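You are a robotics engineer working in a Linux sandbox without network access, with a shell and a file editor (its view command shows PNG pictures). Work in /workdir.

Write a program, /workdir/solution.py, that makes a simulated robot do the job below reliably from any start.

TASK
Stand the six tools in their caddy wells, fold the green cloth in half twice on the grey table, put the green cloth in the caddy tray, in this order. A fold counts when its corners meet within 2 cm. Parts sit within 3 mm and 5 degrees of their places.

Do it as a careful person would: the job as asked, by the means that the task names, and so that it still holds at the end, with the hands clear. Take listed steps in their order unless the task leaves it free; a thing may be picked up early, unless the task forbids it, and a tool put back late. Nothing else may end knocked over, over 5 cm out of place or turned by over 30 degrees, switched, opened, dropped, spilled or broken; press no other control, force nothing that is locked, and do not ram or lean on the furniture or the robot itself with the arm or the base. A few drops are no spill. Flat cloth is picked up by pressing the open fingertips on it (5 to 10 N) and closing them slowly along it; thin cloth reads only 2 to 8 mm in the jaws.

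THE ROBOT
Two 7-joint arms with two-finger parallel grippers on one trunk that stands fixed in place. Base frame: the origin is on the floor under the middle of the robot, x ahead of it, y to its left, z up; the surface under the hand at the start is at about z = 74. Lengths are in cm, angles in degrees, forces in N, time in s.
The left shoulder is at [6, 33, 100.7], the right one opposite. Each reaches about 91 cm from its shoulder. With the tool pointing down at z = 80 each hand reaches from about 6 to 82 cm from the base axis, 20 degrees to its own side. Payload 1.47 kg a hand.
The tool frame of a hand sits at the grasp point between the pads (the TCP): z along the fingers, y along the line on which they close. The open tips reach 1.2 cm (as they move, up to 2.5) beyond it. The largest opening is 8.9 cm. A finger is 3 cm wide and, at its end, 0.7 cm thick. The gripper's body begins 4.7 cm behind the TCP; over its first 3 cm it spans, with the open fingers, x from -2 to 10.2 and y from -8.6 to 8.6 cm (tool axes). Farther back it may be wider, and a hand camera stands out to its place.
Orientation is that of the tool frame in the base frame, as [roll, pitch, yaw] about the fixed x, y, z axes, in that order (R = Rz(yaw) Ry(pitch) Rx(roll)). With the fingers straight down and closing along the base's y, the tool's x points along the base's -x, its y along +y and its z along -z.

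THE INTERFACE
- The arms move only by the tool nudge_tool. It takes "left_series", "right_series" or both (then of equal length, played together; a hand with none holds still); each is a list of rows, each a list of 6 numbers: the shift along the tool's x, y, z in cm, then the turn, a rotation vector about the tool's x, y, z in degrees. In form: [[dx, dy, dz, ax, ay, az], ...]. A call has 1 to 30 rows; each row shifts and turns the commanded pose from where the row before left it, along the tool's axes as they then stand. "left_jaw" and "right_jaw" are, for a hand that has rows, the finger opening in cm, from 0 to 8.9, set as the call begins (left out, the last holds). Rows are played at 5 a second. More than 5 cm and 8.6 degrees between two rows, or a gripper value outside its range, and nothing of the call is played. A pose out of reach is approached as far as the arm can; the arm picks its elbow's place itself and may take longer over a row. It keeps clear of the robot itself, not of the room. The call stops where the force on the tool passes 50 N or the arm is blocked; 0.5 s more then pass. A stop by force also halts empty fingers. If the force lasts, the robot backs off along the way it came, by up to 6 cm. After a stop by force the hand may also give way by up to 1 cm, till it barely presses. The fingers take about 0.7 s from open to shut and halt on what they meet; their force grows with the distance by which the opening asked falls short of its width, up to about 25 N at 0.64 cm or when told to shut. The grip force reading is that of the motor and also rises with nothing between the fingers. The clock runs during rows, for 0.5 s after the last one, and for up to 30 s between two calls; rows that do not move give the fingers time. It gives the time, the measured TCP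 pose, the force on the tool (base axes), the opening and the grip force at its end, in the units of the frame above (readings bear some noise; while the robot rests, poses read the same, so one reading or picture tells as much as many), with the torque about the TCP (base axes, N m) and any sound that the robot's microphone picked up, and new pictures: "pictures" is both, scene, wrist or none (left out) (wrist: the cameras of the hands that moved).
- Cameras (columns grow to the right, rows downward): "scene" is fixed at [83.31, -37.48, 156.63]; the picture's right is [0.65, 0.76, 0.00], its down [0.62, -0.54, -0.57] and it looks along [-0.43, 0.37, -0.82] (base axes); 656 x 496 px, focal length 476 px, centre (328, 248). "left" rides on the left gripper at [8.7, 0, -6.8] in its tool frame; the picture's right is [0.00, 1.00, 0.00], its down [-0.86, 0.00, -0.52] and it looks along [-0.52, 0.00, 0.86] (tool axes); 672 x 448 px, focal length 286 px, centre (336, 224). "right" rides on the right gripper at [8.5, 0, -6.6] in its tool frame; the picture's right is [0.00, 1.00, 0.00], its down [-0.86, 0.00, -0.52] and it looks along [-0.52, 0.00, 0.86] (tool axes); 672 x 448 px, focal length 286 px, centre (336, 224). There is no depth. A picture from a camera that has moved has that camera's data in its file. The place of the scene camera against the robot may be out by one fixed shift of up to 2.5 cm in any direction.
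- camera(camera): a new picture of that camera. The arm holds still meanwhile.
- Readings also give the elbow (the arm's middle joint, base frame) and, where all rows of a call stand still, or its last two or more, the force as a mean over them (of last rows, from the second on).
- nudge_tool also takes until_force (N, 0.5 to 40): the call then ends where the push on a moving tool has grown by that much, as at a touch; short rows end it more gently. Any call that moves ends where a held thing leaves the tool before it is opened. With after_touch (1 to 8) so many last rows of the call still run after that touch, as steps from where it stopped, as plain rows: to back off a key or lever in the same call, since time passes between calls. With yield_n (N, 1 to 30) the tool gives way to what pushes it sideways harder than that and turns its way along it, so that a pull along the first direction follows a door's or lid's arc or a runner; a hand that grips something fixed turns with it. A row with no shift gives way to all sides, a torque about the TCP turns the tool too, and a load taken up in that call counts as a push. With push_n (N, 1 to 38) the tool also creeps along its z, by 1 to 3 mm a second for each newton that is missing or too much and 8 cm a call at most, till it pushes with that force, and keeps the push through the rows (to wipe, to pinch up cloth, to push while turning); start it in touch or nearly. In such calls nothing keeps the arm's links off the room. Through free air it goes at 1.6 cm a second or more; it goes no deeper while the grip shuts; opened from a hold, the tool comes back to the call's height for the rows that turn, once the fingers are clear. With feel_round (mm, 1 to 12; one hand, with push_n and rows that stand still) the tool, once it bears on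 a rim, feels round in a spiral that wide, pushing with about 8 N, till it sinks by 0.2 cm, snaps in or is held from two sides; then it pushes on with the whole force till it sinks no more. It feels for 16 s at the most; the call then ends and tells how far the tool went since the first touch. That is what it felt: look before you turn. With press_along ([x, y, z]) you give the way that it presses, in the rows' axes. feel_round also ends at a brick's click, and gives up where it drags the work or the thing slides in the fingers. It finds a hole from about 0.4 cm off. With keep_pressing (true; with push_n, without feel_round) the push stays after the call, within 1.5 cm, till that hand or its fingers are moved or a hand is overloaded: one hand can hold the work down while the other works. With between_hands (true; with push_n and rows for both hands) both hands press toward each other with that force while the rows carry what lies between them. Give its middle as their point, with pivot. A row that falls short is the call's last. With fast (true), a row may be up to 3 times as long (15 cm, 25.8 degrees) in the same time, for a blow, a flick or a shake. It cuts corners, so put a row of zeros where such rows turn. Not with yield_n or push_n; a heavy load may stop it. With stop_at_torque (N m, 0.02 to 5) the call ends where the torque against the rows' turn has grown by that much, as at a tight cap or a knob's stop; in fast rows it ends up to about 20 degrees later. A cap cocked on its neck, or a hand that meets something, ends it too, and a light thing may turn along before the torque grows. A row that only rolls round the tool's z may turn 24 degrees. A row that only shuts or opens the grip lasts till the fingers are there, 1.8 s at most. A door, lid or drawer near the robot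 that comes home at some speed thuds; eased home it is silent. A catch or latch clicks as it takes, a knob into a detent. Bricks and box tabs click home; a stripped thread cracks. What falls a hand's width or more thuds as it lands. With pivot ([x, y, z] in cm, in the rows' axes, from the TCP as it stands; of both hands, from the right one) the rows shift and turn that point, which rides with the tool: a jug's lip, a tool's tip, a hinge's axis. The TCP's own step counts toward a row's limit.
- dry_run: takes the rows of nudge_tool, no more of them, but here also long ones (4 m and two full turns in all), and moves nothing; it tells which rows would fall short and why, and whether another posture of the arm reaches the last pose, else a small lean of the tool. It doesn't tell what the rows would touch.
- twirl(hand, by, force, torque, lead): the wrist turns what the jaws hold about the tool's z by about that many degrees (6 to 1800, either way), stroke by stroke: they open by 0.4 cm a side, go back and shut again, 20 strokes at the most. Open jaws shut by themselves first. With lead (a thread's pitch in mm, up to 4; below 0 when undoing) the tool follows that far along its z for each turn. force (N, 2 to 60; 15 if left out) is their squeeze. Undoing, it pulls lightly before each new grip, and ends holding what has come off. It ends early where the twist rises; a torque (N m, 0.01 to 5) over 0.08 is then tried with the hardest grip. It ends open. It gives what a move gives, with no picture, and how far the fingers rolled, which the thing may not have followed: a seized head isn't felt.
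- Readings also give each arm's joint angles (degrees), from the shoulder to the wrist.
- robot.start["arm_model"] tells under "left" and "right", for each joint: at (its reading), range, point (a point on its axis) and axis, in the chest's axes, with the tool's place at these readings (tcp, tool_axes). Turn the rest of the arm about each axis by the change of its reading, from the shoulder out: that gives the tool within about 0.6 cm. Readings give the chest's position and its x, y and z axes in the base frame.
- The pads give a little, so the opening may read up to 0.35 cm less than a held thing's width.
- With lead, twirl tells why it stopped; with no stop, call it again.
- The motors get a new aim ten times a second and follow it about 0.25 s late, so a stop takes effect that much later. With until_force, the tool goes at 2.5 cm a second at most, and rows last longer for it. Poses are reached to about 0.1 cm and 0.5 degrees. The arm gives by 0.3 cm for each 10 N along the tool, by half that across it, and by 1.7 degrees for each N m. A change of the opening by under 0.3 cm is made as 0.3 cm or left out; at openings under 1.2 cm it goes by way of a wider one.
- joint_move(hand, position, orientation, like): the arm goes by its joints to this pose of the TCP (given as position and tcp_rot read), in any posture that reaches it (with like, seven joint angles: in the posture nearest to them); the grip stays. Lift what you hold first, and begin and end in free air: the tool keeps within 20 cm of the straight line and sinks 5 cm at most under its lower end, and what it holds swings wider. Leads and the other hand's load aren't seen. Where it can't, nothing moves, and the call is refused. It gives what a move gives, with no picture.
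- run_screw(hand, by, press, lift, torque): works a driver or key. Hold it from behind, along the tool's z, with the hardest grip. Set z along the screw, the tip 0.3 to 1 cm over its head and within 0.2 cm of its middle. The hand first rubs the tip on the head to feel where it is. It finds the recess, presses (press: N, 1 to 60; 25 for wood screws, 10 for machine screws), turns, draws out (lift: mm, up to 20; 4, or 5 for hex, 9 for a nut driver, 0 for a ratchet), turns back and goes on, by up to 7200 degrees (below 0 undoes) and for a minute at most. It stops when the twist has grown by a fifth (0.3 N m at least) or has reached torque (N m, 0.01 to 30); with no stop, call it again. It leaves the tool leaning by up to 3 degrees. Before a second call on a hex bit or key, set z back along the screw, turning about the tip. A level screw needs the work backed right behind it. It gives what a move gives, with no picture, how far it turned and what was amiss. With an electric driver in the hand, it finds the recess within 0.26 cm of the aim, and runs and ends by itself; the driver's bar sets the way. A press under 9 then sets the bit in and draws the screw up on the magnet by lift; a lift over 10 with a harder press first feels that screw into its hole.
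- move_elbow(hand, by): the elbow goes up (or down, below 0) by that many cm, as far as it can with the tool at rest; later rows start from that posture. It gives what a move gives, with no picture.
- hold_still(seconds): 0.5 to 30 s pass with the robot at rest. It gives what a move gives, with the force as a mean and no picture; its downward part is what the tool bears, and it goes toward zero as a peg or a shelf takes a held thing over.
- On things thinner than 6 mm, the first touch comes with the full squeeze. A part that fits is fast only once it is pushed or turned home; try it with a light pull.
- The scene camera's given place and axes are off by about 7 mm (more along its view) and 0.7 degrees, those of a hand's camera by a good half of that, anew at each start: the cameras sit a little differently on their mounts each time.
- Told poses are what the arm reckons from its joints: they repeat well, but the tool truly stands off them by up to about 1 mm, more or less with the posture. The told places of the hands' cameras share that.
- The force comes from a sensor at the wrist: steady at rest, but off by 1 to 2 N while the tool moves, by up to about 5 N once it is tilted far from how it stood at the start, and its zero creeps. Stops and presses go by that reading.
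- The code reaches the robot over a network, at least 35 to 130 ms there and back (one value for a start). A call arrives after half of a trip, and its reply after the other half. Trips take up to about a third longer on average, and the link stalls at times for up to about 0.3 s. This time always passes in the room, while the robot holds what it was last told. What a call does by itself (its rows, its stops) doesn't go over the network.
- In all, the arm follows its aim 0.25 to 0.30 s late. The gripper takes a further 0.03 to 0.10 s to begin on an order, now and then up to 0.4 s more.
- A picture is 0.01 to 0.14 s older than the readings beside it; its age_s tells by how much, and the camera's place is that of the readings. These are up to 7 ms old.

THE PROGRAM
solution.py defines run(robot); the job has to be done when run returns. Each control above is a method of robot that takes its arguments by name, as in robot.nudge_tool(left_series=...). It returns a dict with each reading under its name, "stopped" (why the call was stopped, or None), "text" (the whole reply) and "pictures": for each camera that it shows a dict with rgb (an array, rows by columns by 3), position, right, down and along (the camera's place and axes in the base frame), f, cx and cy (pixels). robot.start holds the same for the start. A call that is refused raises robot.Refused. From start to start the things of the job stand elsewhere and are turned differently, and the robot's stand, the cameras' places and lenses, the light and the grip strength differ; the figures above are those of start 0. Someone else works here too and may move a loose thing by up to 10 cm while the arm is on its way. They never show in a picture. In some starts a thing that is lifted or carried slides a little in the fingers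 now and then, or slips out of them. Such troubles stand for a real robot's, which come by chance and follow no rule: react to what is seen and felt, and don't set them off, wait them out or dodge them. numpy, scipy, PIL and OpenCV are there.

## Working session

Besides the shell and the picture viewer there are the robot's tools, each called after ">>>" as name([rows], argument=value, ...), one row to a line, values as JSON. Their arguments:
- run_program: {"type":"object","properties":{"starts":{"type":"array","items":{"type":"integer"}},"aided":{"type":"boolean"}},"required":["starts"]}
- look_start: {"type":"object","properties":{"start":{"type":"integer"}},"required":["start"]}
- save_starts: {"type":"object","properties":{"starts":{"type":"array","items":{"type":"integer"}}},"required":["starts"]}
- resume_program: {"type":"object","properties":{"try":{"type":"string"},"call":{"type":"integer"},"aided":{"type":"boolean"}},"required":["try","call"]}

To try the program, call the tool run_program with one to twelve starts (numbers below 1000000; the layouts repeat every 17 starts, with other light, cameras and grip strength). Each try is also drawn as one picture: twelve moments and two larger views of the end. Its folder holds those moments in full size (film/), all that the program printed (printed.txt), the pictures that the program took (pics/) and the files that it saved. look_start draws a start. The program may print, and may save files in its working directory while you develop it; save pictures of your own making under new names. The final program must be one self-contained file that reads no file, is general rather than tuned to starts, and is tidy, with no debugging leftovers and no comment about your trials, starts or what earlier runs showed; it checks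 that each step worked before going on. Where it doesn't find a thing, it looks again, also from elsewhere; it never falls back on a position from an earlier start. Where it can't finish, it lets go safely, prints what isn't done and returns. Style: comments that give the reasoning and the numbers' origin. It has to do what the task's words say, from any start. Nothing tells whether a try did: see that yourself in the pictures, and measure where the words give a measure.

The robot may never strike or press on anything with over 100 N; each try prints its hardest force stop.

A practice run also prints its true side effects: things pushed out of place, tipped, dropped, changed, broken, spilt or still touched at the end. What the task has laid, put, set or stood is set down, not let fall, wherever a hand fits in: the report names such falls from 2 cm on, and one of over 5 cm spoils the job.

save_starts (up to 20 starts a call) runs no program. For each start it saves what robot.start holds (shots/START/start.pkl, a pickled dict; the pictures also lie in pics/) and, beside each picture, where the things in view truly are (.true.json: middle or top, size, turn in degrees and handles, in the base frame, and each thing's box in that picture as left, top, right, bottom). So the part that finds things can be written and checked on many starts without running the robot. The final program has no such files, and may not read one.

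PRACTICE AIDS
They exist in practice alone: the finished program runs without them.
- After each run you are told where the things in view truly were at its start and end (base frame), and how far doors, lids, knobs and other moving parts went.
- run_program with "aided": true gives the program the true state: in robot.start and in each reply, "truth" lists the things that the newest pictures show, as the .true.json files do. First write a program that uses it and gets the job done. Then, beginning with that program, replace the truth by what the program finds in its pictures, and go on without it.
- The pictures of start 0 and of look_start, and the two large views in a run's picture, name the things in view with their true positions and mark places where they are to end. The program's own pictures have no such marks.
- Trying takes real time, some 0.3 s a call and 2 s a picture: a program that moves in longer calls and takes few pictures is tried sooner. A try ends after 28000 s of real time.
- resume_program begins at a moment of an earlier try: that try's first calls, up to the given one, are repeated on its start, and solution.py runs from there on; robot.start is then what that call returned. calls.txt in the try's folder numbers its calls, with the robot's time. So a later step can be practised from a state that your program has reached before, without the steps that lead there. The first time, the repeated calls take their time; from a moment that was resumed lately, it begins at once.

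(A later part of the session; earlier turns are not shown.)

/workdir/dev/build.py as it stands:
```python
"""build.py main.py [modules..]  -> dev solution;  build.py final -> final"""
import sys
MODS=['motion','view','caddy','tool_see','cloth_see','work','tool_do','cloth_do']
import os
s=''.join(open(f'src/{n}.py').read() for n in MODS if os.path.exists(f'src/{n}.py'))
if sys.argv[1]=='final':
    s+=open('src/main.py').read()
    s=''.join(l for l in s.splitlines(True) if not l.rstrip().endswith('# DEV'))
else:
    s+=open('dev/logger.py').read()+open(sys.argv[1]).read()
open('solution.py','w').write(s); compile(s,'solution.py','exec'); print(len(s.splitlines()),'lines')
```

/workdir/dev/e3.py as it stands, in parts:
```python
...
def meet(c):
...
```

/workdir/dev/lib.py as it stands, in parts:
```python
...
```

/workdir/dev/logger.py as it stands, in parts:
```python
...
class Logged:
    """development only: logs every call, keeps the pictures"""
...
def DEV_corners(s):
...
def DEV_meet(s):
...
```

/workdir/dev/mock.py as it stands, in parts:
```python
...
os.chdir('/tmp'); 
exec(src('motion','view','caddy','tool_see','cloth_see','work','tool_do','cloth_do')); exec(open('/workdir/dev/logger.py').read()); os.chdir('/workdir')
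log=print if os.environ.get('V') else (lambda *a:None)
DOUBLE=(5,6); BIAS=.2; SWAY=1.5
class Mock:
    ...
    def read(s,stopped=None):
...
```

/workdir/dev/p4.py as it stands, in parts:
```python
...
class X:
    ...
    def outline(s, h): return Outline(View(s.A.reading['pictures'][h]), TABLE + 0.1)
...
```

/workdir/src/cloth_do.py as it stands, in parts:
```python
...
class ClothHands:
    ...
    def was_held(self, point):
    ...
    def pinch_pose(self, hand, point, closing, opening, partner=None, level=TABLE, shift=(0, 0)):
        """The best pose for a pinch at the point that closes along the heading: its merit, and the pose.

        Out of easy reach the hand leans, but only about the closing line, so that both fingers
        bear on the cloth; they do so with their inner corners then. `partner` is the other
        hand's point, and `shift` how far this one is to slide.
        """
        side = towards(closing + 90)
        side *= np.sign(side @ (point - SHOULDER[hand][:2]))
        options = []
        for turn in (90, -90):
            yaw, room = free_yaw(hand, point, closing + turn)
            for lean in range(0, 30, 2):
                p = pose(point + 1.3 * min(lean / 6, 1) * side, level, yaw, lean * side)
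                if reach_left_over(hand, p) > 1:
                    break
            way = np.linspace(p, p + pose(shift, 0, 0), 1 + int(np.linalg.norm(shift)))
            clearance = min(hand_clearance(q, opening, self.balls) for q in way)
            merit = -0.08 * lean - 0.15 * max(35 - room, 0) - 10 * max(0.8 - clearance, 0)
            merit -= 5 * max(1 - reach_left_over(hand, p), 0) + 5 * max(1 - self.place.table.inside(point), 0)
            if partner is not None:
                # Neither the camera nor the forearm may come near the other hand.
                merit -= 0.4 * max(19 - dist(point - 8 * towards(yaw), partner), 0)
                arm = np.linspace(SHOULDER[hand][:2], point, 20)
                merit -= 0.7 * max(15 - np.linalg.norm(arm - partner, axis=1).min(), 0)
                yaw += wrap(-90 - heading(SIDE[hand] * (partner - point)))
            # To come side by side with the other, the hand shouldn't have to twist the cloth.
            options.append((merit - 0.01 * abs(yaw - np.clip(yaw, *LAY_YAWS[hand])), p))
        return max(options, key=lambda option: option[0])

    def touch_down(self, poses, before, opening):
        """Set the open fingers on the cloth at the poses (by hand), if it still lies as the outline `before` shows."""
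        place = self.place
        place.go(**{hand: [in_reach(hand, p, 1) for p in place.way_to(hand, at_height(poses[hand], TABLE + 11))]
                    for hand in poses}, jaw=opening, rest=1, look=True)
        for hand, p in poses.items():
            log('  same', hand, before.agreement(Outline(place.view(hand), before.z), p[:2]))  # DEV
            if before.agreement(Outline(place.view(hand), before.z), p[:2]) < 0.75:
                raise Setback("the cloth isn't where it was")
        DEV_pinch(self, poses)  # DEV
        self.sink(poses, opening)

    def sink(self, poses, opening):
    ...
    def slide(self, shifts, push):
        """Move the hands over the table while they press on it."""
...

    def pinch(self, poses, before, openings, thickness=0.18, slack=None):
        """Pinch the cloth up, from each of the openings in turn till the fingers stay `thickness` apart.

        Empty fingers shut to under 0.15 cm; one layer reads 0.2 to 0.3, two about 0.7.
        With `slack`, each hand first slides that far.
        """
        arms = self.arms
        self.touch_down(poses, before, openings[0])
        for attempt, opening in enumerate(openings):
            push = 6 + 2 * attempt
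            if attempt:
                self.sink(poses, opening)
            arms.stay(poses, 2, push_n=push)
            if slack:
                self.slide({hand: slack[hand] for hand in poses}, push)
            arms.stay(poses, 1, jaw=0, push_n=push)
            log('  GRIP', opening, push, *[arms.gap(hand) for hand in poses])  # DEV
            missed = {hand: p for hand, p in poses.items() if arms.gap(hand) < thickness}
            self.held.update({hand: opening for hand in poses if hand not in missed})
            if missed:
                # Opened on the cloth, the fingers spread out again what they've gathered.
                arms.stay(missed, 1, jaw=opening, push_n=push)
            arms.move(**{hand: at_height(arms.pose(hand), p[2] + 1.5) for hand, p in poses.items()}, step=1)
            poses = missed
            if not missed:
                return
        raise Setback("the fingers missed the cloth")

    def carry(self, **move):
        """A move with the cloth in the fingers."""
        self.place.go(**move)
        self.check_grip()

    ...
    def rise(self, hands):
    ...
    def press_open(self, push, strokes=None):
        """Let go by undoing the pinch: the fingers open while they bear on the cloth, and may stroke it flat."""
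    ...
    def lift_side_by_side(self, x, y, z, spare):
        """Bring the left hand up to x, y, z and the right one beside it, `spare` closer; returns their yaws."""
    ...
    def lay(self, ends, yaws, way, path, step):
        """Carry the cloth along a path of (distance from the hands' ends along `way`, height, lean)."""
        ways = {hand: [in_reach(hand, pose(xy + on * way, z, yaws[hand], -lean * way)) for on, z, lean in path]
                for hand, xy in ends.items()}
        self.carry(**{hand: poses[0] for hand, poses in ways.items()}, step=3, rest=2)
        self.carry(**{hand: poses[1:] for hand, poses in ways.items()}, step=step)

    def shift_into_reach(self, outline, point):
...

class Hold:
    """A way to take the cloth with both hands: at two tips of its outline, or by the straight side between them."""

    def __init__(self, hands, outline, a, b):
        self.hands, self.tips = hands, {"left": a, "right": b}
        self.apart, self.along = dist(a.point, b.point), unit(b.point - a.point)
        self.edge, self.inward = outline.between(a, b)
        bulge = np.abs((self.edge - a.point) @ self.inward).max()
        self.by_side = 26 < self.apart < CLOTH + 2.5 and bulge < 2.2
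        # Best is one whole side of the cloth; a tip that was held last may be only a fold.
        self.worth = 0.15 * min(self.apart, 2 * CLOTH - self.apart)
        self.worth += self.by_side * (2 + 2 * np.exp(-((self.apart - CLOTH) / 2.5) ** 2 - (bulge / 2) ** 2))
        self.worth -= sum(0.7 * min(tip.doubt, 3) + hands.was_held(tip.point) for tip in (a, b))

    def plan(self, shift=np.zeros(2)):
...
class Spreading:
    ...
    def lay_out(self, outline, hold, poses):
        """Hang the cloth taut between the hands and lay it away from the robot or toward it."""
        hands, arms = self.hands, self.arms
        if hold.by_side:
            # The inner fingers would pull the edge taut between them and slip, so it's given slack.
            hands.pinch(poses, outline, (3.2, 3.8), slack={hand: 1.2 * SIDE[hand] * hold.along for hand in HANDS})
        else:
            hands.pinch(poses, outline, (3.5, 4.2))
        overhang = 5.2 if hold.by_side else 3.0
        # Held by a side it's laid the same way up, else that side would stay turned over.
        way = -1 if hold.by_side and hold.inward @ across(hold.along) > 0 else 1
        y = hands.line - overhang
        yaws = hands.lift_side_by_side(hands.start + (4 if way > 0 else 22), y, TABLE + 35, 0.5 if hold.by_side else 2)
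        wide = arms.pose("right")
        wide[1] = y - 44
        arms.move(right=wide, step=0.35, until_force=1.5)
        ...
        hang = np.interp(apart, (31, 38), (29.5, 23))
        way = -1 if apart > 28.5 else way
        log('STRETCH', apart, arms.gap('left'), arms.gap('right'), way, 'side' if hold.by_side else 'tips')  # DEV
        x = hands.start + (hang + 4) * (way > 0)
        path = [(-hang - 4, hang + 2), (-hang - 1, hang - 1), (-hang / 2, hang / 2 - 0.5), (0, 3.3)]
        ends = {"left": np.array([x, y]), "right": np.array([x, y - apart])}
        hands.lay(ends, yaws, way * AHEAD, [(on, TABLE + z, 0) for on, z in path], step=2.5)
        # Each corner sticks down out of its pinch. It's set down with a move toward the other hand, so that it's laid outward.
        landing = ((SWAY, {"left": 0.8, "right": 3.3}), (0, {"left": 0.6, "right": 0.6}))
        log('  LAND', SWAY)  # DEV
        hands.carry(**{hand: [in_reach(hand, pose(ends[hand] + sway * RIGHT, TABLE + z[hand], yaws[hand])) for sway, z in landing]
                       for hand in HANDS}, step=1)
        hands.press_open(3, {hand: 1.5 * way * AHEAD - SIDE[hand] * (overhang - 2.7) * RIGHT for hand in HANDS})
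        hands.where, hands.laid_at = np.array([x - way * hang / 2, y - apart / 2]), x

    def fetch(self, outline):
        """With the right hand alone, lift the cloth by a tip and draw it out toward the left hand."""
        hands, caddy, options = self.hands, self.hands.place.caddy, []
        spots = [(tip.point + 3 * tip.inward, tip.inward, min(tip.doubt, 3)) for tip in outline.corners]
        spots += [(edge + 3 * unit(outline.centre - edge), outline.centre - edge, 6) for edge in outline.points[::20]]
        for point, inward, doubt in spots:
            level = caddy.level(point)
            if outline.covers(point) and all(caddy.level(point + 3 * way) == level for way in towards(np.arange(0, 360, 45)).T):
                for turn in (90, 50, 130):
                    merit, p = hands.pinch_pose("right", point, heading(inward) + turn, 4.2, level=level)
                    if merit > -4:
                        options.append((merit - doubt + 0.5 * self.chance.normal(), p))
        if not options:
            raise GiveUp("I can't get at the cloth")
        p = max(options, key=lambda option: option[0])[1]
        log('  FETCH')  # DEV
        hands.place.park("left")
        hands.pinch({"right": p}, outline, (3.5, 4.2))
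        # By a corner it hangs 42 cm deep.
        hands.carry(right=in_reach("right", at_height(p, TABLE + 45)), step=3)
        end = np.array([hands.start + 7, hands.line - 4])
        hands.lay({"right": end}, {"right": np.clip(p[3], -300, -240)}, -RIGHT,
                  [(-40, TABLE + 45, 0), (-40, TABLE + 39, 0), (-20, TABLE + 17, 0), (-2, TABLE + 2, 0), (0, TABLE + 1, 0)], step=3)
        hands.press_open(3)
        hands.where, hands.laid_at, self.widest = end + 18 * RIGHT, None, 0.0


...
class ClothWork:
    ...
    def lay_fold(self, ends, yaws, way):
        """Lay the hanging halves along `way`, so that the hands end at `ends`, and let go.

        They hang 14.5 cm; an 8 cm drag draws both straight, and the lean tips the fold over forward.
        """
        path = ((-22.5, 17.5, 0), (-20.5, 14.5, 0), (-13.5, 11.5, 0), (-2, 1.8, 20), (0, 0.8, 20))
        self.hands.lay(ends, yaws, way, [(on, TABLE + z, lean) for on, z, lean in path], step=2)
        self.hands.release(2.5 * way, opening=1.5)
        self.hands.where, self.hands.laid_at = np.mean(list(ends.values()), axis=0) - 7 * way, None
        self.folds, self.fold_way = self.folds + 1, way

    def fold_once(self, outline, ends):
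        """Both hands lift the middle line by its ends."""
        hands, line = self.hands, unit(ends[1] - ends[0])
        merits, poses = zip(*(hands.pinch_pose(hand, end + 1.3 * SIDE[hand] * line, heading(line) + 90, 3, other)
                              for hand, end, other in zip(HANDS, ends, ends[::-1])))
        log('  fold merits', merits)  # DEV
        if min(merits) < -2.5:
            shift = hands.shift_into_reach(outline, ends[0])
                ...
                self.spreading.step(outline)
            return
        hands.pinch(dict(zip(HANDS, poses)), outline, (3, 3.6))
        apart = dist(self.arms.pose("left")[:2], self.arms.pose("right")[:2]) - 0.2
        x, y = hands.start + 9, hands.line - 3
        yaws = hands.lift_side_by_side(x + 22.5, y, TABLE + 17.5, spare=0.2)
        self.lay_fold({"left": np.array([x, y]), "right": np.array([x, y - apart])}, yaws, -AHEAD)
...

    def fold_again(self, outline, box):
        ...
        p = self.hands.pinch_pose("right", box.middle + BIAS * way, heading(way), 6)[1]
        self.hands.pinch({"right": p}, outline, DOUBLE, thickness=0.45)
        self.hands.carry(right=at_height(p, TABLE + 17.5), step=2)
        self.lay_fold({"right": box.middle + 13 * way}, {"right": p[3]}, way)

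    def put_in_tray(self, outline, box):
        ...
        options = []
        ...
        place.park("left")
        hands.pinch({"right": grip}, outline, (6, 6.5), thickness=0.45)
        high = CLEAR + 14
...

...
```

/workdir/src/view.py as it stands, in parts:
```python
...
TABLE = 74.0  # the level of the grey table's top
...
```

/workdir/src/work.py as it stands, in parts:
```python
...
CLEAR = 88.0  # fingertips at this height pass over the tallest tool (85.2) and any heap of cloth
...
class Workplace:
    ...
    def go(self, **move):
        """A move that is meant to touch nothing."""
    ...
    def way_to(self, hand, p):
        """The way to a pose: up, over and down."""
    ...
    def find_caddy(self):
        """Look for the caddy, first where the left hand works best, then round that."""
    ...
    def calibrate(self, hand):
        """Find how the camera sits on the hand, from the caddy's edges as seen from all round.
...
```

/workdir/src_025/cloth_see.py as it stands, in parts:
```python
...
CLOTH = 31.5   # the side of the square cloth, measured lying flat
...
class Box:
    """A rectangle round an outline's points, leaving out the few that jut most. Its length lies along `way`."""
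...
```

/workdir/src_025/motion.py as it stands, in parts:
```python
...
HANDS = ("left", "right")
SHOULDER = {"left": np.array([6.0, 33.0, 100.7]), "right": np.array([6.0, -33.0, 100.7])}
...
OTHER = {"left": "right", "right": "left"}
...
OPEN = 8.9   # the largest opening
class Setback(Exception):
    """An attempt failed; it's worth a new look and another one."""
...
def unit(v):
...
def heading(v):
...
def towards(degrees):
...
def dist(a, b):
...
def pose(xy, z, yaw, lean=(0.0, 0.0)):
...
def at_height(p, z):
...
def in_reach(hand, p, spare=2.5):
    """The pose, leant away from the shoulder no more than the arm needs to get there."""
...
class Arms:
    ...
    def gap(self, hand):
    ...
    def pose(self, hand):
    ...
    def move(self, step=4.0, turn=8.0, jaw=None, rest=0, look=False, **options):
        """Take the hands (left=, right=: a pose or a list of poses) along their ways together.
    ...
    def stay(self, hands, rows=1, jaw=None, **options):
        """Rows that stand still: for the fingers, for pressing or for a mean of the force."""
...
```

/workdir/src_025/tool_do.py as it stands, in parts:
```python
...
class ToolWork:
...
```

```bash
cd /workdir && grep -h GRIP runs/028_*/log.txt runs/025_*/log.txt | awk '{print $4; if($5!="") print $5}' | sort -n | awk '$1<0.24' | uniq -c | tr '\n' ';'; echo; sed -n '/== spread 259/,/== spread 268/p' runs/028_start14/log.txt | grep -v '  cloth' | cut -c1-250; grep -B6 -A2 -m1 SETBACK runs/028_start1/log.txt | cut -c1-330;  grep -B3 -m1 'SETBACK stopped' runs/028_start[28]/log.txt | cut -c1-450; python3 dev/show.py 4 0.5 '028_start14:8,9,26,27' '028_start13:8,9' '028_start1:69'
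```

```text
     29 0.0;      2 0.03;      1 0.04;      1 0.08;      1 0.1;      3 0.11;      1 0.12;      1 0.14;      4 0.15;      3 0.16;     11 0.17;      2 0.19;     11 0.2;     11 0.21;      2 0.22;     36 0.23;
== spread 259 8
  hold 2.0 [ 49.26 -10.  ] [ 32.97 -29.85] False 2.5 None
  hold 1.1 [41.84 -9.71] [ 32.97 -29.85] False 1.5 None
  hold 0.5 [ 53.94 -23.6 ] [ 32.97 -29.85] False 1.2 None
  #9 nudge w46 t37.8 left_jaw=3.5 right_jaw=3.5  | l [46.74, -12.44, 85.04, 178.8, 0.3, -0.01] 19 F[-0.1, 0.4, -0.1] g3.46 0.0 j7 52.2 | r [36.02, -29.1, 84.98, -193.5, -0.07, 0.12] 19 F[0.2, 0.1, 0.0] g3.46 0.1 j7 65.2
  same left 0.9411764705882353
  same right 0.9896193771626297
  PINCH l A 3.3 closing off diag 47 lean 0
  PINCH r C 3.1 closing off diag 64 lean 0
  #10 nudge w56 t42.2 until_force=4 left_jaw=3.5 right_jaw=3.5  | l [46.71, -12.3, 76.5, 179.2, -0.2, -0.1] 6 F[0.0, 0.4, 0.2] g3.46 0.2 j7 53.2 | r [36.01, -29.18, 76.58, -193.0, -0.19, 0.04] 6 F[0.2, 0.1, -0.1] g3.46 0.1 j7 68.8
  #11 nudge w70 t44.2 until_force=3 TOUCH | l [46.79, -12.39, 74.42, 178.8, -0.21, -0.3] 7 F[0.1, 0.3, 2.0] g3.46 0.2 j7 53.0 | r [36.04, -29.23, 74.17, -193.4, 0.29, -0.07] 7 F[0.2, 0.1, -0.1] g3.46 0.1 j7 71.3
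  #12 nudge w74 t45.3 push_n=6  | l [46.82, -12.46, 74.37, 178.7, -0.21, -0.4] 2 F[-0.4, 1.0, 4.3] g3.46 0.2 j7 52.9 | r [36.1, -29.2, 74.09, -193.3, 0.29, -0.07] 2 F[-1.7, -0.9, 7.7] g3.53 1.3 j7 71.4
  #13 nudge w87 t47.1 push_n=6 left_jaw=0.0 right_jaw=0.0  | l [46.82, -12.45, 74.34, 178.7, -0.0, -0.0] 1 F[-0.4, 0.4, 5.4] g0.0 22.7 j7 53.2 | r [36.13, -29.21, 74.13, -193.2, 0.29, -0.07] 1 F[0.2, 0.0, 5.3] g0.24 28.0 j7 71.3
  GRIP 3.5 6 0.0 0.24
  #14 nudge w95 t48.4 push_n=6 left_jaw=3.5  | l [46.9, -12.49, 74.29, 178.7, -0.01, -0.3] 1 F[0.0, 0.7, 4.8] g3.53 0.8 j7 53.1
  #15 nudge w101 t49.5   | l [46.7, -12.36, 75.18, 178.7, 0.0, 0.0] 2 F[0.2, 0.6, 0.0] g3.46 0.1 j7 53.1 | r [36.02, -29.26, 75.28, -193.2, 0.17, -0.14] 2 F[0.3, 0.1, -0.2] g0.24 28.1 j7 70.1
  #16 nudge w106 t50.7 until_force=4 left_jaw=4.2  | l [46.9, -12.46, 76.53, 179.2, -0.1, 0.0] 1 F[-0.2, 0.5, 0.1] g4.2 0.0 j7 53.3
  #17 nudge w116 t52.8 until_force=3 TOUCH | l [46.85, -12.44, 74.37, 179.2, -0.1, 0.0] 7 F[-0.3, 0.6, 1.7] g4.2 0.0 j7 53.5
  #18 nudge w121 t53.9 push_n=8  | l [46.82, -12.53, 74.24, 179.2, -0.01, -0.4] 2 F[-0.7, 0.3, 5.4] g4.23 0.4 j7 53.4
  #19 nudge w130 t55.1 push_n=8 left_jaw=0.0  | l [46.83, -12.67, 74.35, 179.1, -0.0, -0.3] 1 F[-0.4, -0.9, 6.5] g0.03 28.2 j7 53.4
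  GRIP 4.2 8 0.03
  #20 nudge w140 t56.9 push_n=8 left_jaw=4.2  | l [46.89, -12.45, 74.12, 179.1, -0.0, -0.2] 1 F[0.8, 0.5, 3.4] g4.2 0.2 j7 53.4
  #21 nudge w144 t58.0   | l [46.71, -12.38, 75.19, 179.1, -0.0, -0.2] 2 F[-0.2, 0.3, -0.1] g4.13 0.1 j7 53.4
SETBACK the fingers missed the cloth
  #22 nudge w148 t59.3 right_jaw=3.0  | r [36.03, -29.25, 75.28, -193.2, 0.27, -0.17] 1 F[0.3, 0.2, -0.2] g3.04 0.1 j7 70.1
  #23 nudge w149 t60.1   | r [36.02, -29.27, 75.48, -193.2, 0.17, -0.14] 1 F[0.3, -0.2, -0.1] g3.04 0.0 j7 69.9
  #24 nudge w151 t61.4   | r [35.98, -29.26, 79.51, -193.3, 0.27, -0.17] 3 F[0.2, 0.2, 0.0] g3.04 0.1 j7 66.8
  #25 nudge w156 t65.3   | l [34.07, 13.9, 102.18, 89.8, 0.1, 0.3] 16 F[0.0, 0.4, 0.1] g4.13 0.0 j7 -58.7
  #26 nudge w160 t68.1 right_jaw=8.9  | r [37.22, -21.6, 112.07, -180.02, 18.0, -0.1] 11 F[0.4, 0.0, -0.2] g8.89 0.1 j7 58.4
== spread 268 26
  hold 5.6 [ 21.01 -20.32] [ 23.18 -51.81] True 5.7 None
  hold 2.3 [ 35.44 -18.88] [ 23.18 -51.81] False 2.1 None
  hold 1.8 [ 35.44 -18.88] [ 48.51 -42.16] False 1.3 None
  #70 nudge w679 t188.1 left_jaw=3.2 right_jaw=3.2  | l [24.29, -17.21, 90.75, 20.2, 0.35, -0.08] 14 F[0.3, -0.4, 0.1] g3.2 0.0 j7 -94.7 | r [24.88, -45.54, 91.6, -176.81, 3.01, -0.13] 14 F[0.3, 0.0, 0.1] g3.2 0.1 j7 -21.8
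      > left hand out of reach, approached as far as the arm can: row 10 (row 10: the arm would meet the other arm; short by 1.5 cm and 3.0 degrees)
      cloth [[21.5, -25.1, 74.4], [47.8, -42.1, 74.1], [23.5, -51.6, 74.7], [21.3, -20.4, 74.1]] 0.57 76.7
SETBACK the left arm doesn't get there
  #71 nudge w682 t191.2   | l [34.0, 14.09, 101.97, 90.1, -0.3, 0.1] 12 F[-0.4, 0.0, -0.3] g3.2 0.1 j7 -41.1
  #72 nudge w684 t193.5 right_jaw=8.9  | r [28.4, -35.33, 112.07, -180.08, 17.9, 0.07] 8 F[0.2, -0.1, 0.2] g8.86 0.1 j7 -6.7
runs/028_start2/log.txt-  fold merits (np.float64(-1.9248735325946429), np.float64(-0.0))
runs/028_start2/log.txt-  #185 nudge w1417 t401.3 left_jaw=3.0 right_jaw=3.0 stopped in row 19 (left hand): the arm was blocked (arm near the other arm); the commanded | l [34.35, -7.29, 91.74, 222.3, -0.34, 0.37] 26 F[-0.9, -0.2, -1.3] g2.99 0.1 j7 96.4 | r [35.58, -33.06, 92.38, -243.52, 4.92, -0.01] 26 F[0.3, -0.1, -0.4] g2.96 0.0 j7 175.4
runs/028_start2/log.txt-      cloth [[48.5, -14.1, 74.5], [45.5, -38.3, 74.7], [42.4, -37.9, 74.1], [45.8, -13.9, 74.1]] 0.35 77.9
runs/028_start2/log.txt:SETBACK stopped in row 19 (left hand): the arm was blocked (arm near the other arm); the commanded pose is now the measured one
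--
runs/028_start8/log.txt-      > left hand out of reach, approached as far as the arm can: row 13 (row 13: the arm would meet the other arm; short by 1.3 cm and 0.0 degrees)
runs/028_start8/log.txt-      > right hand out of reach, approached as far as the arm can: row 13 (row 13: the arm would meet the other arm; short by 0.7 cm and 4.0 degrees)
runs/028_start8/log.txt-      cloth [[48.2, -13.8, 74.1], [50.3, -15.6, 74.2], [49.4, -39.4, 74.7], [48.5, -40.1, 74.1]] 0.42 77.9
runs/028_start8/log.txt:SETBACK stopped in row 13 (left hand): the arm was blocked (arm near the other arm); the commanded pose is now the measured one
10
```

View /workdir/viz/a.png

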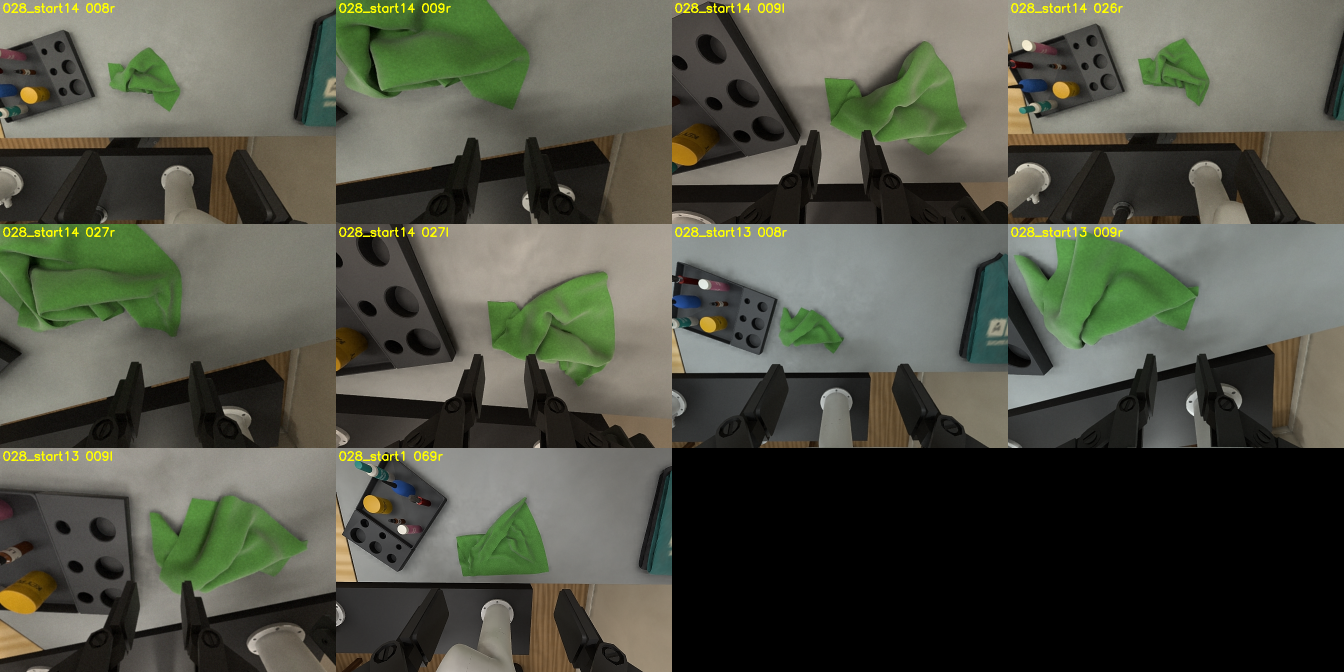

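```bash
cd /workdir && for d in runs/028_*; do echo "${d#runs/}: $(sed -n '1,/== before/p' $d/log.txt | grep -E '   flaw|  square|== before|fold merits' | tail -4 | tr '\n' ' ' | sed -E 's/np.float64//g; s/([0-9]\.[0-9][0-9])[0-9]+/\1/g; s/  +/ /g; s/ in \[\[.*\]\]//')"; done; HALF=20 python3 dev/top.py 5 '028_start5:66,86' '028_start7:84' '028_start8:90' '028_start0:99' '028_start16:52' '028_start13:63,82,101,120' '028_start7:46,65' '028_start6:54' '028_start8:64' '028_start11:96,122'
```

```text
028_start0:  square [-89. 31.63 31.36 0.68] flaw [31.6 30.79 31.32 31.05] [0.3 0.28 0.58 0.22] 2.5 fold merits ((-0.0), (-0.0)) == before [16.03 31.84] MEET [0.8, 1.2, 30.9, 31.2, 31.5, 31.8] 
028_start1: 
028_start11:  square [-89. 31.7 31.47 0.84] flaw [30.83 31.42 31.89 30.76] [0.29 0.19 0.58 0.4 ] 2.5 fold merits ((-0.0), (-0.0)) == before [16.05 32.01] MEET [0.4, 0.6, 31.2, 31.3, 31.5, 31.6] 
028_start13:  square [-91.5 29.62 31.36 1.53] flaw [31.78 29.59 31.38 31.1 ] [0.34 0.35 0.27 0.42] 2.7 fold merits ((-2.76), (-0.0)) 
028_start14: 
028_start16:  square [-92. 31.7 31.53 1.15] flaw [31.41 30.83 31.49 31.68] [0.28 0.42 0.43 0.53] 2.5 fold merits ((-0.0), (-0.0)) == before [15.98 31.96] MEET [0.6, 1.2, 30.5, 31.1, 31.7, 32.3] 
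028_start2:  square [-89. 31.58 31.67 0.46] flaw [31.5 31.43 31.95 31.52] [0.24 0.55 0.15 0.37] 2.5 fold merits ((-0.0), (-0.0)) == before [15.98 31.7 ] MEET [0.4, 0.9, 31.2, 31.3, 31.7, 31.8] 
028_start4:  square [-90. 31.51 31.36 1.44] flaw [31.67 31.62 31.36 29.55] [0.23 0.25 0.19 0.25] 2.5 fold merits ((-0.0), (-0.0)) == before [16.06 31.76] MEET [0.4, 0.5, 31.6, 31.7, 31.8, 31.9] 
028_start5:  square [-89. 31.59 31.76 1.86] flaw [30.6 30.62 30.7 31.9 ] [0.17 0.11 0.8 0.49] 2.5 fold merits ((-0.0), (-0.0)) == before [17.2 31.89] MEET [3.2, 6.1, 29.2, 30.1, 31.3, 32.6] 
028_start6:  square [-90. 31.74 31.84 0.48] flaw [31.35 31.68 31.88 31.77] [0.24 0.25 0.07 0.42] 2.5 fold merits ((-0.0), (-0.0)) == before [16.1 31.86] MEET [0.5, 0.9, 31.3, 31.6, 31.7, 32.0] 
028_start7:  square [-91. 31.44 31.23 0.49] flaw [30.89 31.15 31.55 31.12] [0.44 0.18 0.05 0.3 ] 2.5 fold merits ((-0.0), (-0.0)) == before [16.41 31.85] MEET [1.3, 2.7, 30.3, 31.3, 31.4, 32.3] 
028_start8:  square [-92. 30.66 31.49 1.78] flaw [31.85 29.34 30.25 30.37] [0.48 0.28 0.95 0.32] 2.5 fold merits ((-0.0), (-0.0)) == before [15.99 31.49] MEET [0.5, 1.1, 30.4, 30.9, 31.3, 31.8] 
15
```

View /workdir/viz/a.png

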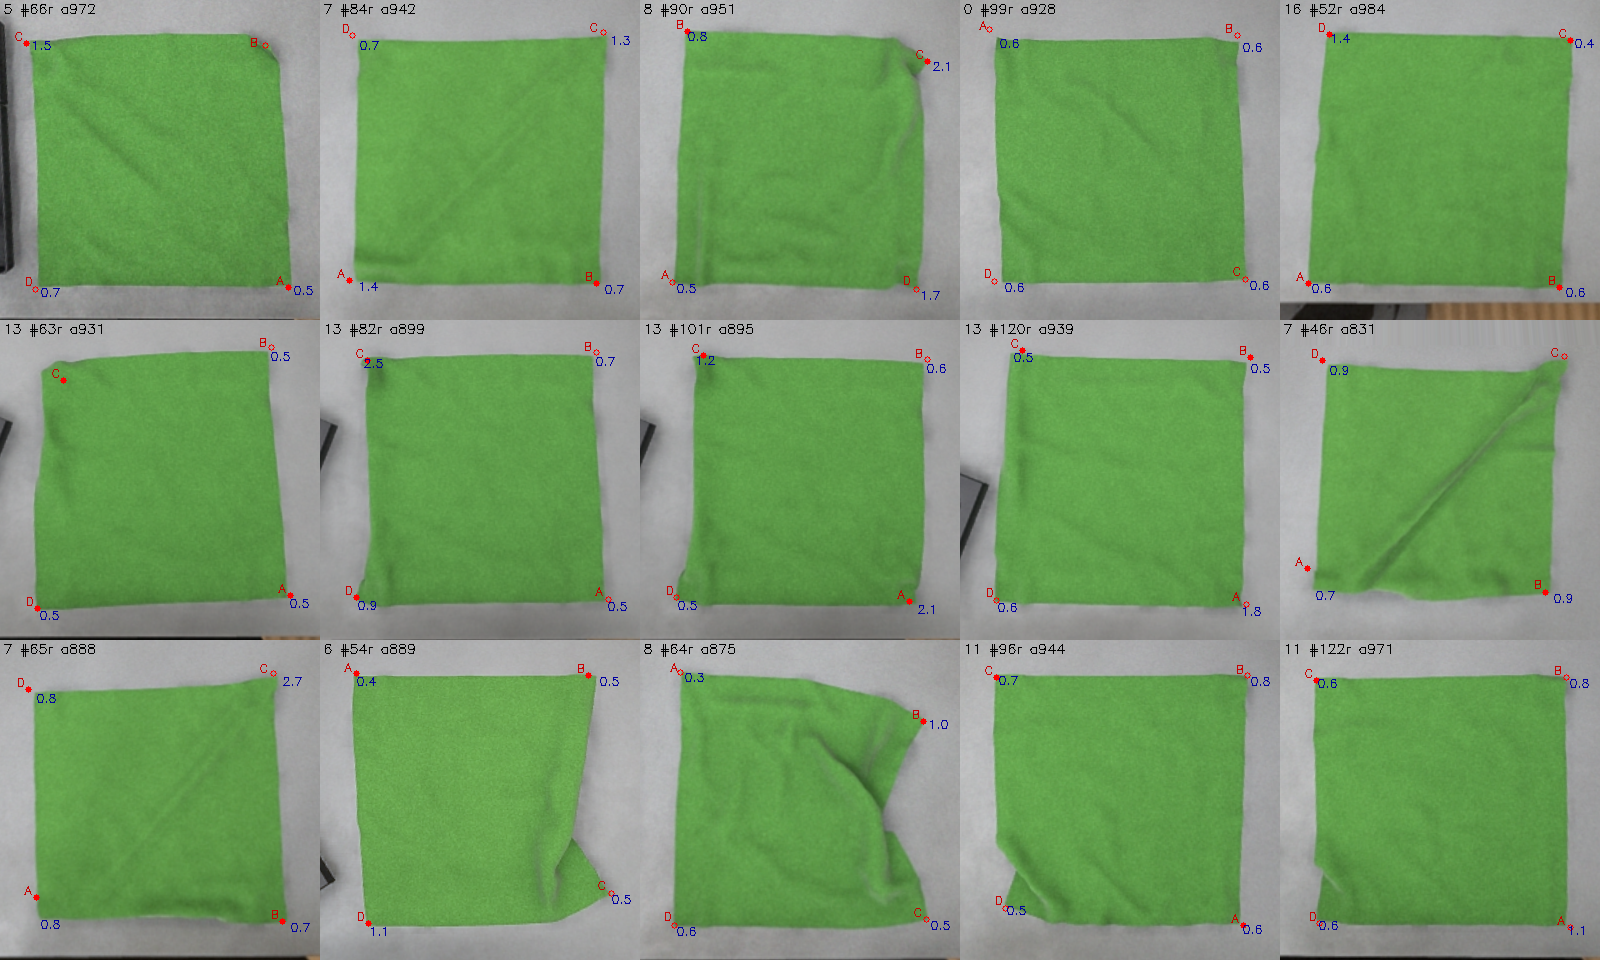

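```bash
cd /workdir && sed -n '/== spread 977/,/== before/p' runs/028_start5/log.txt | cut -c1-250 | sed -E 's/ j7 [-0-9.]+//g; s/nudge w[0-9]+ t[0-9.]+//'; sed -n '/== spread 970/,/== before/p' runs/028_start7/log.txt | grep -E 'cloth|push_n|square' | cut -c1-250 | sed -E 's/ j7 [-0-9.]+//g; s/nudge w[0-9]+ t[0-9.]+//'; python3 dev/show.py 4 0.5 '028_start5:67,80' '028_start7:85,105'
```

```text
== spread 977 66
  square [-89.    31.59  31.76   1.86] in [[-0.6, -0.2, 0.1], [2.2, 1.1, 1.7], [-1.0, -0.2, 0.0], [-0.3, 0.1, 0.3]]
   flaw [30.6  30.62 30.7  31.9 ] [0.17 0.11 0.8  0.49] 2.5
  fold merits (np.float64(-0.0), np.float64(-0.0))
  #67  left_jaw=3.0 right_jaw=3.0  | l [37.54, -13.58, 85.04, 89.6, 0.0, -0.0] 17 F[0.1, 0.0, 0.2] g2.92 0.1 | r [37.61, -42.22, 84.99, -270.3, 0.1, -0.2] 17 F[0.2, -0.2, 0.2] g2.96 0.1
      cloth [[22.9, -44.0, 74.2], [52.6, -40.7, 75.8], [53.4, -11.3, 74.1], [22.7, -12.5, 74.4]] 0.96 76.0
  same left 0.8823529411764706
  same right 0.9930795847750865
  PINCH l D 14.9 closing off diag 4 lean 0
  PINCH r A 14.7 closing off diag 7 lean 0
  #68  until_force=4 left_jaw=3.0 right_jaw=3.0  | l [37.62, -13.7, 76.51, 89.7, 0.0, -0.0] 6 F[0.3, 0.2, 0.2] g2.92 0.1 | r [37.43, -42.13, 76.52, -270.2, 0.1, -0.2] 6 F[0.0, -0.2, 0.2] g2.96 0.1
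  #69  until_force=3 TOUCH | l [37.64, -13.58, 74.11, 89.7, 0.0, -0.0] 7 F[-0.1, 0.4, 0.9] g2.92 0.1 | r [37.41, -42.14, 74.2, -270.2, -0.2, 0.1] 7 F[0.0, -0.4, 1.0] g2.96 0.1
  #70  push_n=6  | l [37.68, -13.61, 74.08, 89.6, 0.1, -0.2] 2 F[-0.5, 0.5, 6.2] g2.96 0.3 | r [37.45, -42.12, 74.17, -270.2, 0.1, 0.5] 2 F[-0.8, 0.1, 5.8] g2.96 0.2
  #71  push_n=6 left_jaw=0.0 right_jaw=0.0  | l [37.76, -13.72, 74.08, 89.6, 0.3, -0.4] 1 F[0.2, -0.7, 5.6] g0.2 4.0 | r [37.51, -42.2, 74.14, -270.1, 0.2, 0.3] 1 F[-1.7, -0.2, 8.8] g0.28 6.1
  GRIP 3 6 0.2 0.28
  #72    | l [37.61, -13.56, 75.04, 89.6, 0.1, -0.0] 2 F[0.2, 0.1, 0.0] g0.2 3.9 | r [37.42, -42.26, 75.23, -270.1, 0.2, 0.3] 2 F[-0.3, 0.0, -0.1] g0.28 5.1
  #73    | l [56.54, -15.26, 91.56, 89.86, 4.38, -4.11] 12 F[0.6, 0.2, 0.1] g0.2 3.8 | r [56.62, -43.76, 91.37, -269.6, -0.2, -0.1] 12 F[-0.1, -0.3, -0.1] g0.28 5.2
  #74    | l [56.49, -15.36, 91.44, 89.86, 4.38, -4.11] 4 F[0.0, 0.1, 0.1] g0.2 3.8 | r [56.4, -43.77, 91.51, -269.6, -0.2, -0.1] 4 F[0.1, -0.1, 0.0] g0.28 5.7
  #75    | l [34.04, -15.27, 74.85, 90.32, 20.1, 0.01] 16 F[0.3, 0.6, 0.1] g0.2 3.7 | r [34.05, -43.62, 74.75, -270.34, 20.1, 0.09] 16 F[-0.5, -1.4, 0.3] g0.28 5.7
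  #76  left_jaw=1.5 right_jaw=1.5  | l [34.0, -15.31, 74.87, 90.22, 20.1, -0.03] 1 F[0.5, 0.3, 0.0] g1.48 0.1 | r [34.04, -43.63, 74.74, -270.34, 20.1, 0.09] 1 F[-0.7, -1.1, 0.3] g1.48 0.1
  #77    | l [31.47, -15.37, 75.07, 90.22, 20.1, -0.03] 2 F[0.4, 0.4, -0.2] g1.48 0.0 | r [31.52, -43.68, 74.94, -270.34, 20.1, 0.09] 2 F[-0.8, -1.1, 0.3] g1.48 0.0
  #78    | l [31.5, -15.34, 79.1, 90.24, 20.1, -0.12] 3 F[0.4, 0.4, 0.2] g1.48 0.1 | r [31.52, -43.66, 78.97, -270.34, 20.1, 0.09] 3 F[-0.8, -1.4, 0.2] g1.48 0.0
  #79    | l [34.05, 13.99, 101.95, 89.9, 0.1, -0.0] 12 F[0.2, 0.2, 0.0] g1.48 0.1
  #80  right_jaw=8.9  | r [34.91, -29.57, 104.0, -179.82, 18.0, -0.04] 16 F[-0.8, -1.2, 0.2] g8.88 0.1
      cloth [[47.1, -45.1, 74.1], [48.7, -42.7, 75.5], [49.3, -12.6, 74.1], [43.4, -14.0, 74.1]] 0.53 76.0
== before [17.2  31.89] MEET [3.2, 6.1, 29.2, 30.1, 31.3, 32.6]
  square [-91.    31.44  31.23   0.49] in [[0.0, 0.1, 0.0], [-0.3, 0.3, 0.0], [-0.5, -0.8, 0.7], [0.0, -0.1, 0.2]]
      cloth [[29.9, -11.6, 74.1], [29.6, -42.5, 74.1], [60.7, -43.2, 74.8], [60.5, -12.1, 74.3]] 0.97 75.2
  #88  push_n=6  | l [45.85, -12.92, 74.09, 88.7, 0.1, -0.0] 2 F[-0.8, 0.8, 6.9] g2.92 0.2 | r [45.18, -41.46, 74.17, -271.2, -0.1, 0.1] 2 F[-1.7, 0.1, 5.1] g2.97 0.1
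  #89  push_n=6 left_jaw=0.0 right_jaw=0.0  | l [45.88, -12.99, 74.04, 88.7, 0.39, -0.31] 1 F[0.3, -1.2, 4.9] g0.08 23.0 | r [45.29, -41.5, 74.14, -271.2, 0.1, 0.1] 1 F[0.2, 0.3, 4.9] g0.24 23.2
  #90  push_n=6 left_jaw=3.0  | l [45.89, -12.95, 74.05, 88.7, 0.3, -0.11] 1 F[0.0, -0.2, 6.3] g2.97 0.1
  #94  push_n=8  | l [45.86, -13.0, 74.03, 88.7, 0.1, -0.0] 2 F[-1.6, 1.1, 8.7] g3.59 0.8
  #95  push_n=8 left_jaw=0.0  | l [45.96, -13.1, 74.06, 88.7, 0.29, -0.41] 1 F[1.0, -0.8, 8.6] g0.27 7.6
      cloth [[49.5, -13.4, 74.8], [47.8, -44.6, 74.2], [48.5, -43.7, 74.9], [47.0, -12.3, 74.5]] 0.51 75.4
5
```

View /workdir/viz/a.png

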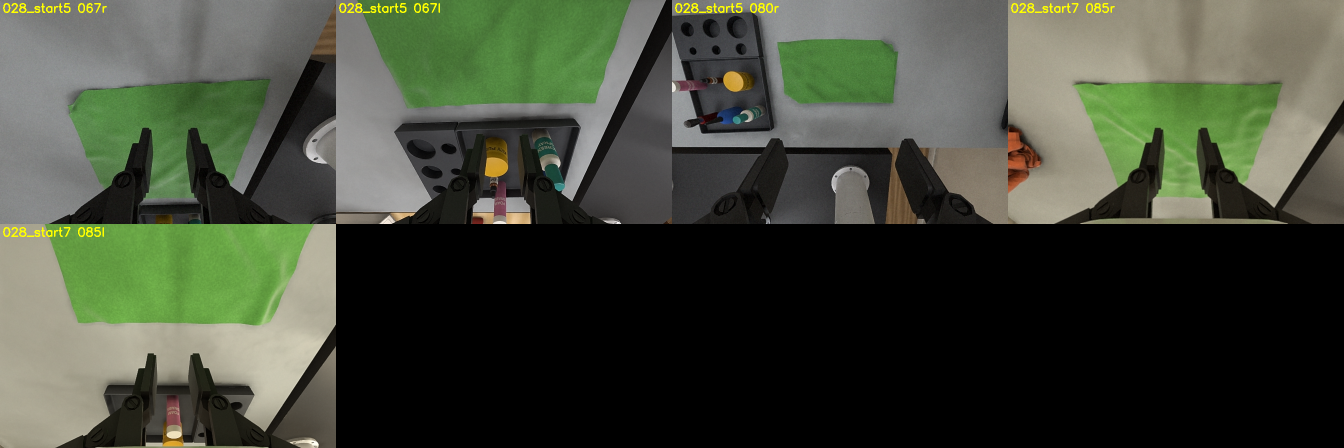

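```bash
cd /workdir && cat > dev/ed.py <<'EOF'
def sub(f,a,b):
    f='/workdir/'+f; s=open(f).read(); assert s.count(a)==1,(f,a,s.count(a)); open(f,'w').write(s.replace(a,b))
def between(f,a,b,new):
    f='/workdir/'+f; s=open(f).read(); i=s.index(a); j=s.index(b,i+1) if b else len(s); open(f,'w').write(s[:i]+new+s[j:])
EOF
python3 - <<'EOF'
import sys; sys.path.insert(0,'dev')
from ed import *
F='src/cloth_do.py'
sub(F,'''            if partner is not None:
''','''            merit -= 2 * max(18.5 - dist(point - 8.6 * towards(yaw), SHOULDER[OTHER[hand]][:2]), 0)  # the camera's room
            if partner is not None:
''')
sub(F,'''        place.go(**{hand: [in_reach(hand, p, 1) for p in place.way_to(hand, at_height(poses[hand], TABLE + 11))]
                    for hand in poses}, jaw=opening, rest=1, look=True)
''','''        between, ways = np.mean([p[:2] for p in poses.values()], axis=0), {}
        for hand, p in poses.items():
            # Two hands do their turning 7 cm farther out, where their cameras can't meet.
            out = pose(p[:2] + 7 * unit(p[:2] - between), CLEAR, p[3], p[4:])
            way = place.way_to(hand, out)
            ways[hand] = [in_reach(hand, q, 1) for q in (way[0], way[-1], at_height(p, CLEAR), at_height(p, TABLE + 11))]
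        place.go(**ways, jaw=opening, rest=1, look=True)
''')
between(F,'    def pinch(self, poses','    def carry(','''    def pinch(self, poses, before, tries, slack=None, slowly=False):
        """Pinch the cloth up, with each (opening, push) of the tries in turn till the fingers hold it.

        Empty fingers shut to under 0.15 cm; cloth keeps them 0.2 or more apart.
        With `slack`, each hand first slides that far.
        """
        arms = self.arms
        self.touch_down(poses, before, tries[0][0])
        for attempt, (opening, push) in enumerate(tries):
            if attempt:
                self.sink(poses, opening)
            arms.stay(poses, 2, push_n=push)
            if slack:
                self.slide({hand: slack[hand] for hand in poses}, push)
            for jaw in (*np.arange(opening - 0.5, 1.4, -0.5 if slowly else -OPEN)[not slowly:], 0):
                arms.stay(poses, 1, jaw=jaw, push_n=push)
            log('  GRIP', opening, push, *[arms.gap(hand) for hand in poses])  # DEV
            missed = {hand: p for hand, p in poses.items() if arms.gap(hand) < 0.18}
            self.held.update({hand: opening for hand in poses if hand not in missed})
            if missed:
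                # Opened on the cloth, the fingers spread out again what they've gathered.
                arms.stay(missed, 1, jaw=opening, push_n=push)
            arms.move(**{hand: at_height(arms.pose(hand), p[2] + 1.5) for hand, p in poses.items()}, step=1)
            poses = missed
            if not missed:
                return
        if self.held:
            self.press_open(6)
        self.rise(missed)
        raise Setback("the fingers missed the cloth")

''')
sub(F,'''hands.pinch(poses, outline, (3.2, 3.8), slack''','''hands.pinch(poses, outline, ((3.2, 6), (4.2, 8)), slack''')
sub(F,'''hands.pinch(poses, outline, (3.5, 4.2))''','''hands.pinch(poses, outline, ON_A_HEAP)''')
sub(F,'''hands.pinch({"right": p}, outline, (3.5, 4.2))''','''hands.pinch({"right": p}, outline, ON_A_HEAP)''')
sub(F,'''class Hold:''','''# A finger that stands on a thick part keeps the other off the cloth, so each try is wider and harder.
ON_A_HEAP = ((3.5, 6), (4.5, 10), (6, 12))


class Hold:''')
sub(F,'''        self.worth -= sum(0.7 * min(tip.doubt, 3) + hands.was_held(tip.point) for tip in (a, b))
''','''        self.worth -= sum(0.7 * min(tip.doubt, 3) + 1.5 * hands.was_held(tip.point) for tip in (a, b))
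        if self.by_side and outline.area > 0.85 * CLOTH ** 2:
            # An edge that is turned in opens only where it trails, so the cloth is held across its shorter way.
            self.worth += np.clip(CLOTH - 0.5 - Box(outline.points, self.inward).length, 0, 1.5)
''')
sub(F,'''        landing = ((SWAY, {"left": 0.8, "right": 3.3}), (0, {"left": 0.6, "right": 0.6}))
        log('  LAND', SWAY)  # DEV
''','''        landing = ((1.5, {"left": 0.8, "right": 3.3}), (0, {"left": 0.6, "right": 0.6}))
''')
sub(F,'''        self.carry(**{hand: poses[0] for hand, poses in ways.items()}, step=3, rest=2)
''','''        self.carry(**{hand: poses[0] for hand, poses in ways.items()}, step=3, rest=2)
        DEV_hang(self, path[0][1] < TABLE + 20)  # DEV
''')
sub(F,'''        They hang 14.5 cm; an 8 cm drag draws both straight, and the lean tips the fold over forward.
        """
        path = ((-22.5, 17.5, 0), (-20.5, 14.5, 0), (-13.5, 11.5, 0), (-2, 1.8, 20), (0, 0.8, 20))
''','''        They hang 14 cm. An 8 cm drag on their edges turns both backward, and the lean tips the fold over forward.
        """
        path = ((-26, 17.5, 0), (-25, 14.2, 0), (-17, 12.3, 0), (-13.5, 11, 0), (-2, 1.8, 20), (0, 0.8, 20))
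''')
sub(F,'''heading(line) + 90, 3, other)''','''heading(line) + 90, 4.5, other)''')
sub(F,'''        hands.pinch(dict(zip(HANDS, poses)), outline, (3, 3.6))
''','''        self.allowed += 1  # a pinch that misses leaves a harmless ripple
        hands.pinch(dict(zip(HANDS, poses)), outline, [FOLD1], slowly=True)
        self.allowed -= 1
''')
sub(F,'''        x, y = hands.start + 9, hands.line - 3
        yaws = hands.lift_side_by_side(x + 22.5, y,''','''        x, y = hands.start + 6, hands.line - 3
        yaws = hands.lift_side_by_side(x + 26, y,''')
sub(F,'''outline, DOUBLE, thickness=0.45)''','''outline, [(4.5, 10)], slowly=True)''')
sub(F,'''outline, (6, 6.5), thickness=0.45)''','''outline, ((6, 6), (6.5, 8)))''')
sub(F,'''box.middle + 13 * way}''','''box.middle + 15 * way}''')
open('dev/logger.py','a').write('''def DEV_hang(s, on):
    if on:
        s.arms.stay(['right'], 1, pictures='wrist'); c = DEV_corners(s)
        if c is not None: log('** hang', s.arms.gap('right'), DEV_meet(s), np.round(c - s.arms.pose('right')[:3], 1).tolist(), s.arms.robot.n)
''')
EOF
cat > dev/m_all.py <<'EOF'

STEPS = 11
BIAS = 0.15; FOLD1 = (4.5, 8)
def run(robot):
    place = Workplace(Logged(robot))
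    place.find_caddy()
    for hand in ("right", "left"):
        place.calibrate(hand)
    ToolWork(place).run()
    log('TOOLS DONE')
    try:
        ClothWork(place).run()
        print('DONE')
    except (Setback, GiveUp) as e:
        print('END', e)
EOF
sed -i 's/^DOUBLE=(5,6); BIAS=.2; SWAY=1.5/BIAS=.2; FOLD1=(4.5,8)/' dev/mock.py; timeout 500 python3 dev/mock.py '025_start[0]' 2>&1 | tail; python3 -c "
import numpy as np
for slowly in (True,False):
  for opening in (3.2,4.5,6): print((*np.arange(opening - 0.5, 1.4, -0.5 if slowly else -8.9)[not slowly:], 0))"; python3 dev/build.py dev/m_all.py
```

```text
025_start0 85 sp 35s; 025_start0 103 sp 36s; 025_start0 121 f1 27s; 025_start0 146 f1 28s; 025_start0 164 f1 28s; 025_start0 182 sp 36s; 025_start0 207 f1 28s; 025_start0 221 f2 26s; 025_start0 234 tray 31s; 025_start0 235 sp 34s; 025_start0 252 sp 36s; 025_start0 270 f1 28s; 
(np.float64(2.7), np.float64(2.2), np.float64(1.7000000000000002), 0)
(np.float64(4.0), np.float64(3.5), np.float64(3.0), np.float64(2.5), np.float64(2.0), np.float64(1.5), 0)
(np.float64(5.5), np.float64(5.0), np.float64(4.5), np.float64(4.0), np.float64(3.5), np.float64(3.0), np.float64(2.5), np.float64(2.0), np.float64(1.5), 0)
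(0,)
(0,)
(0,)
1805 lines
```

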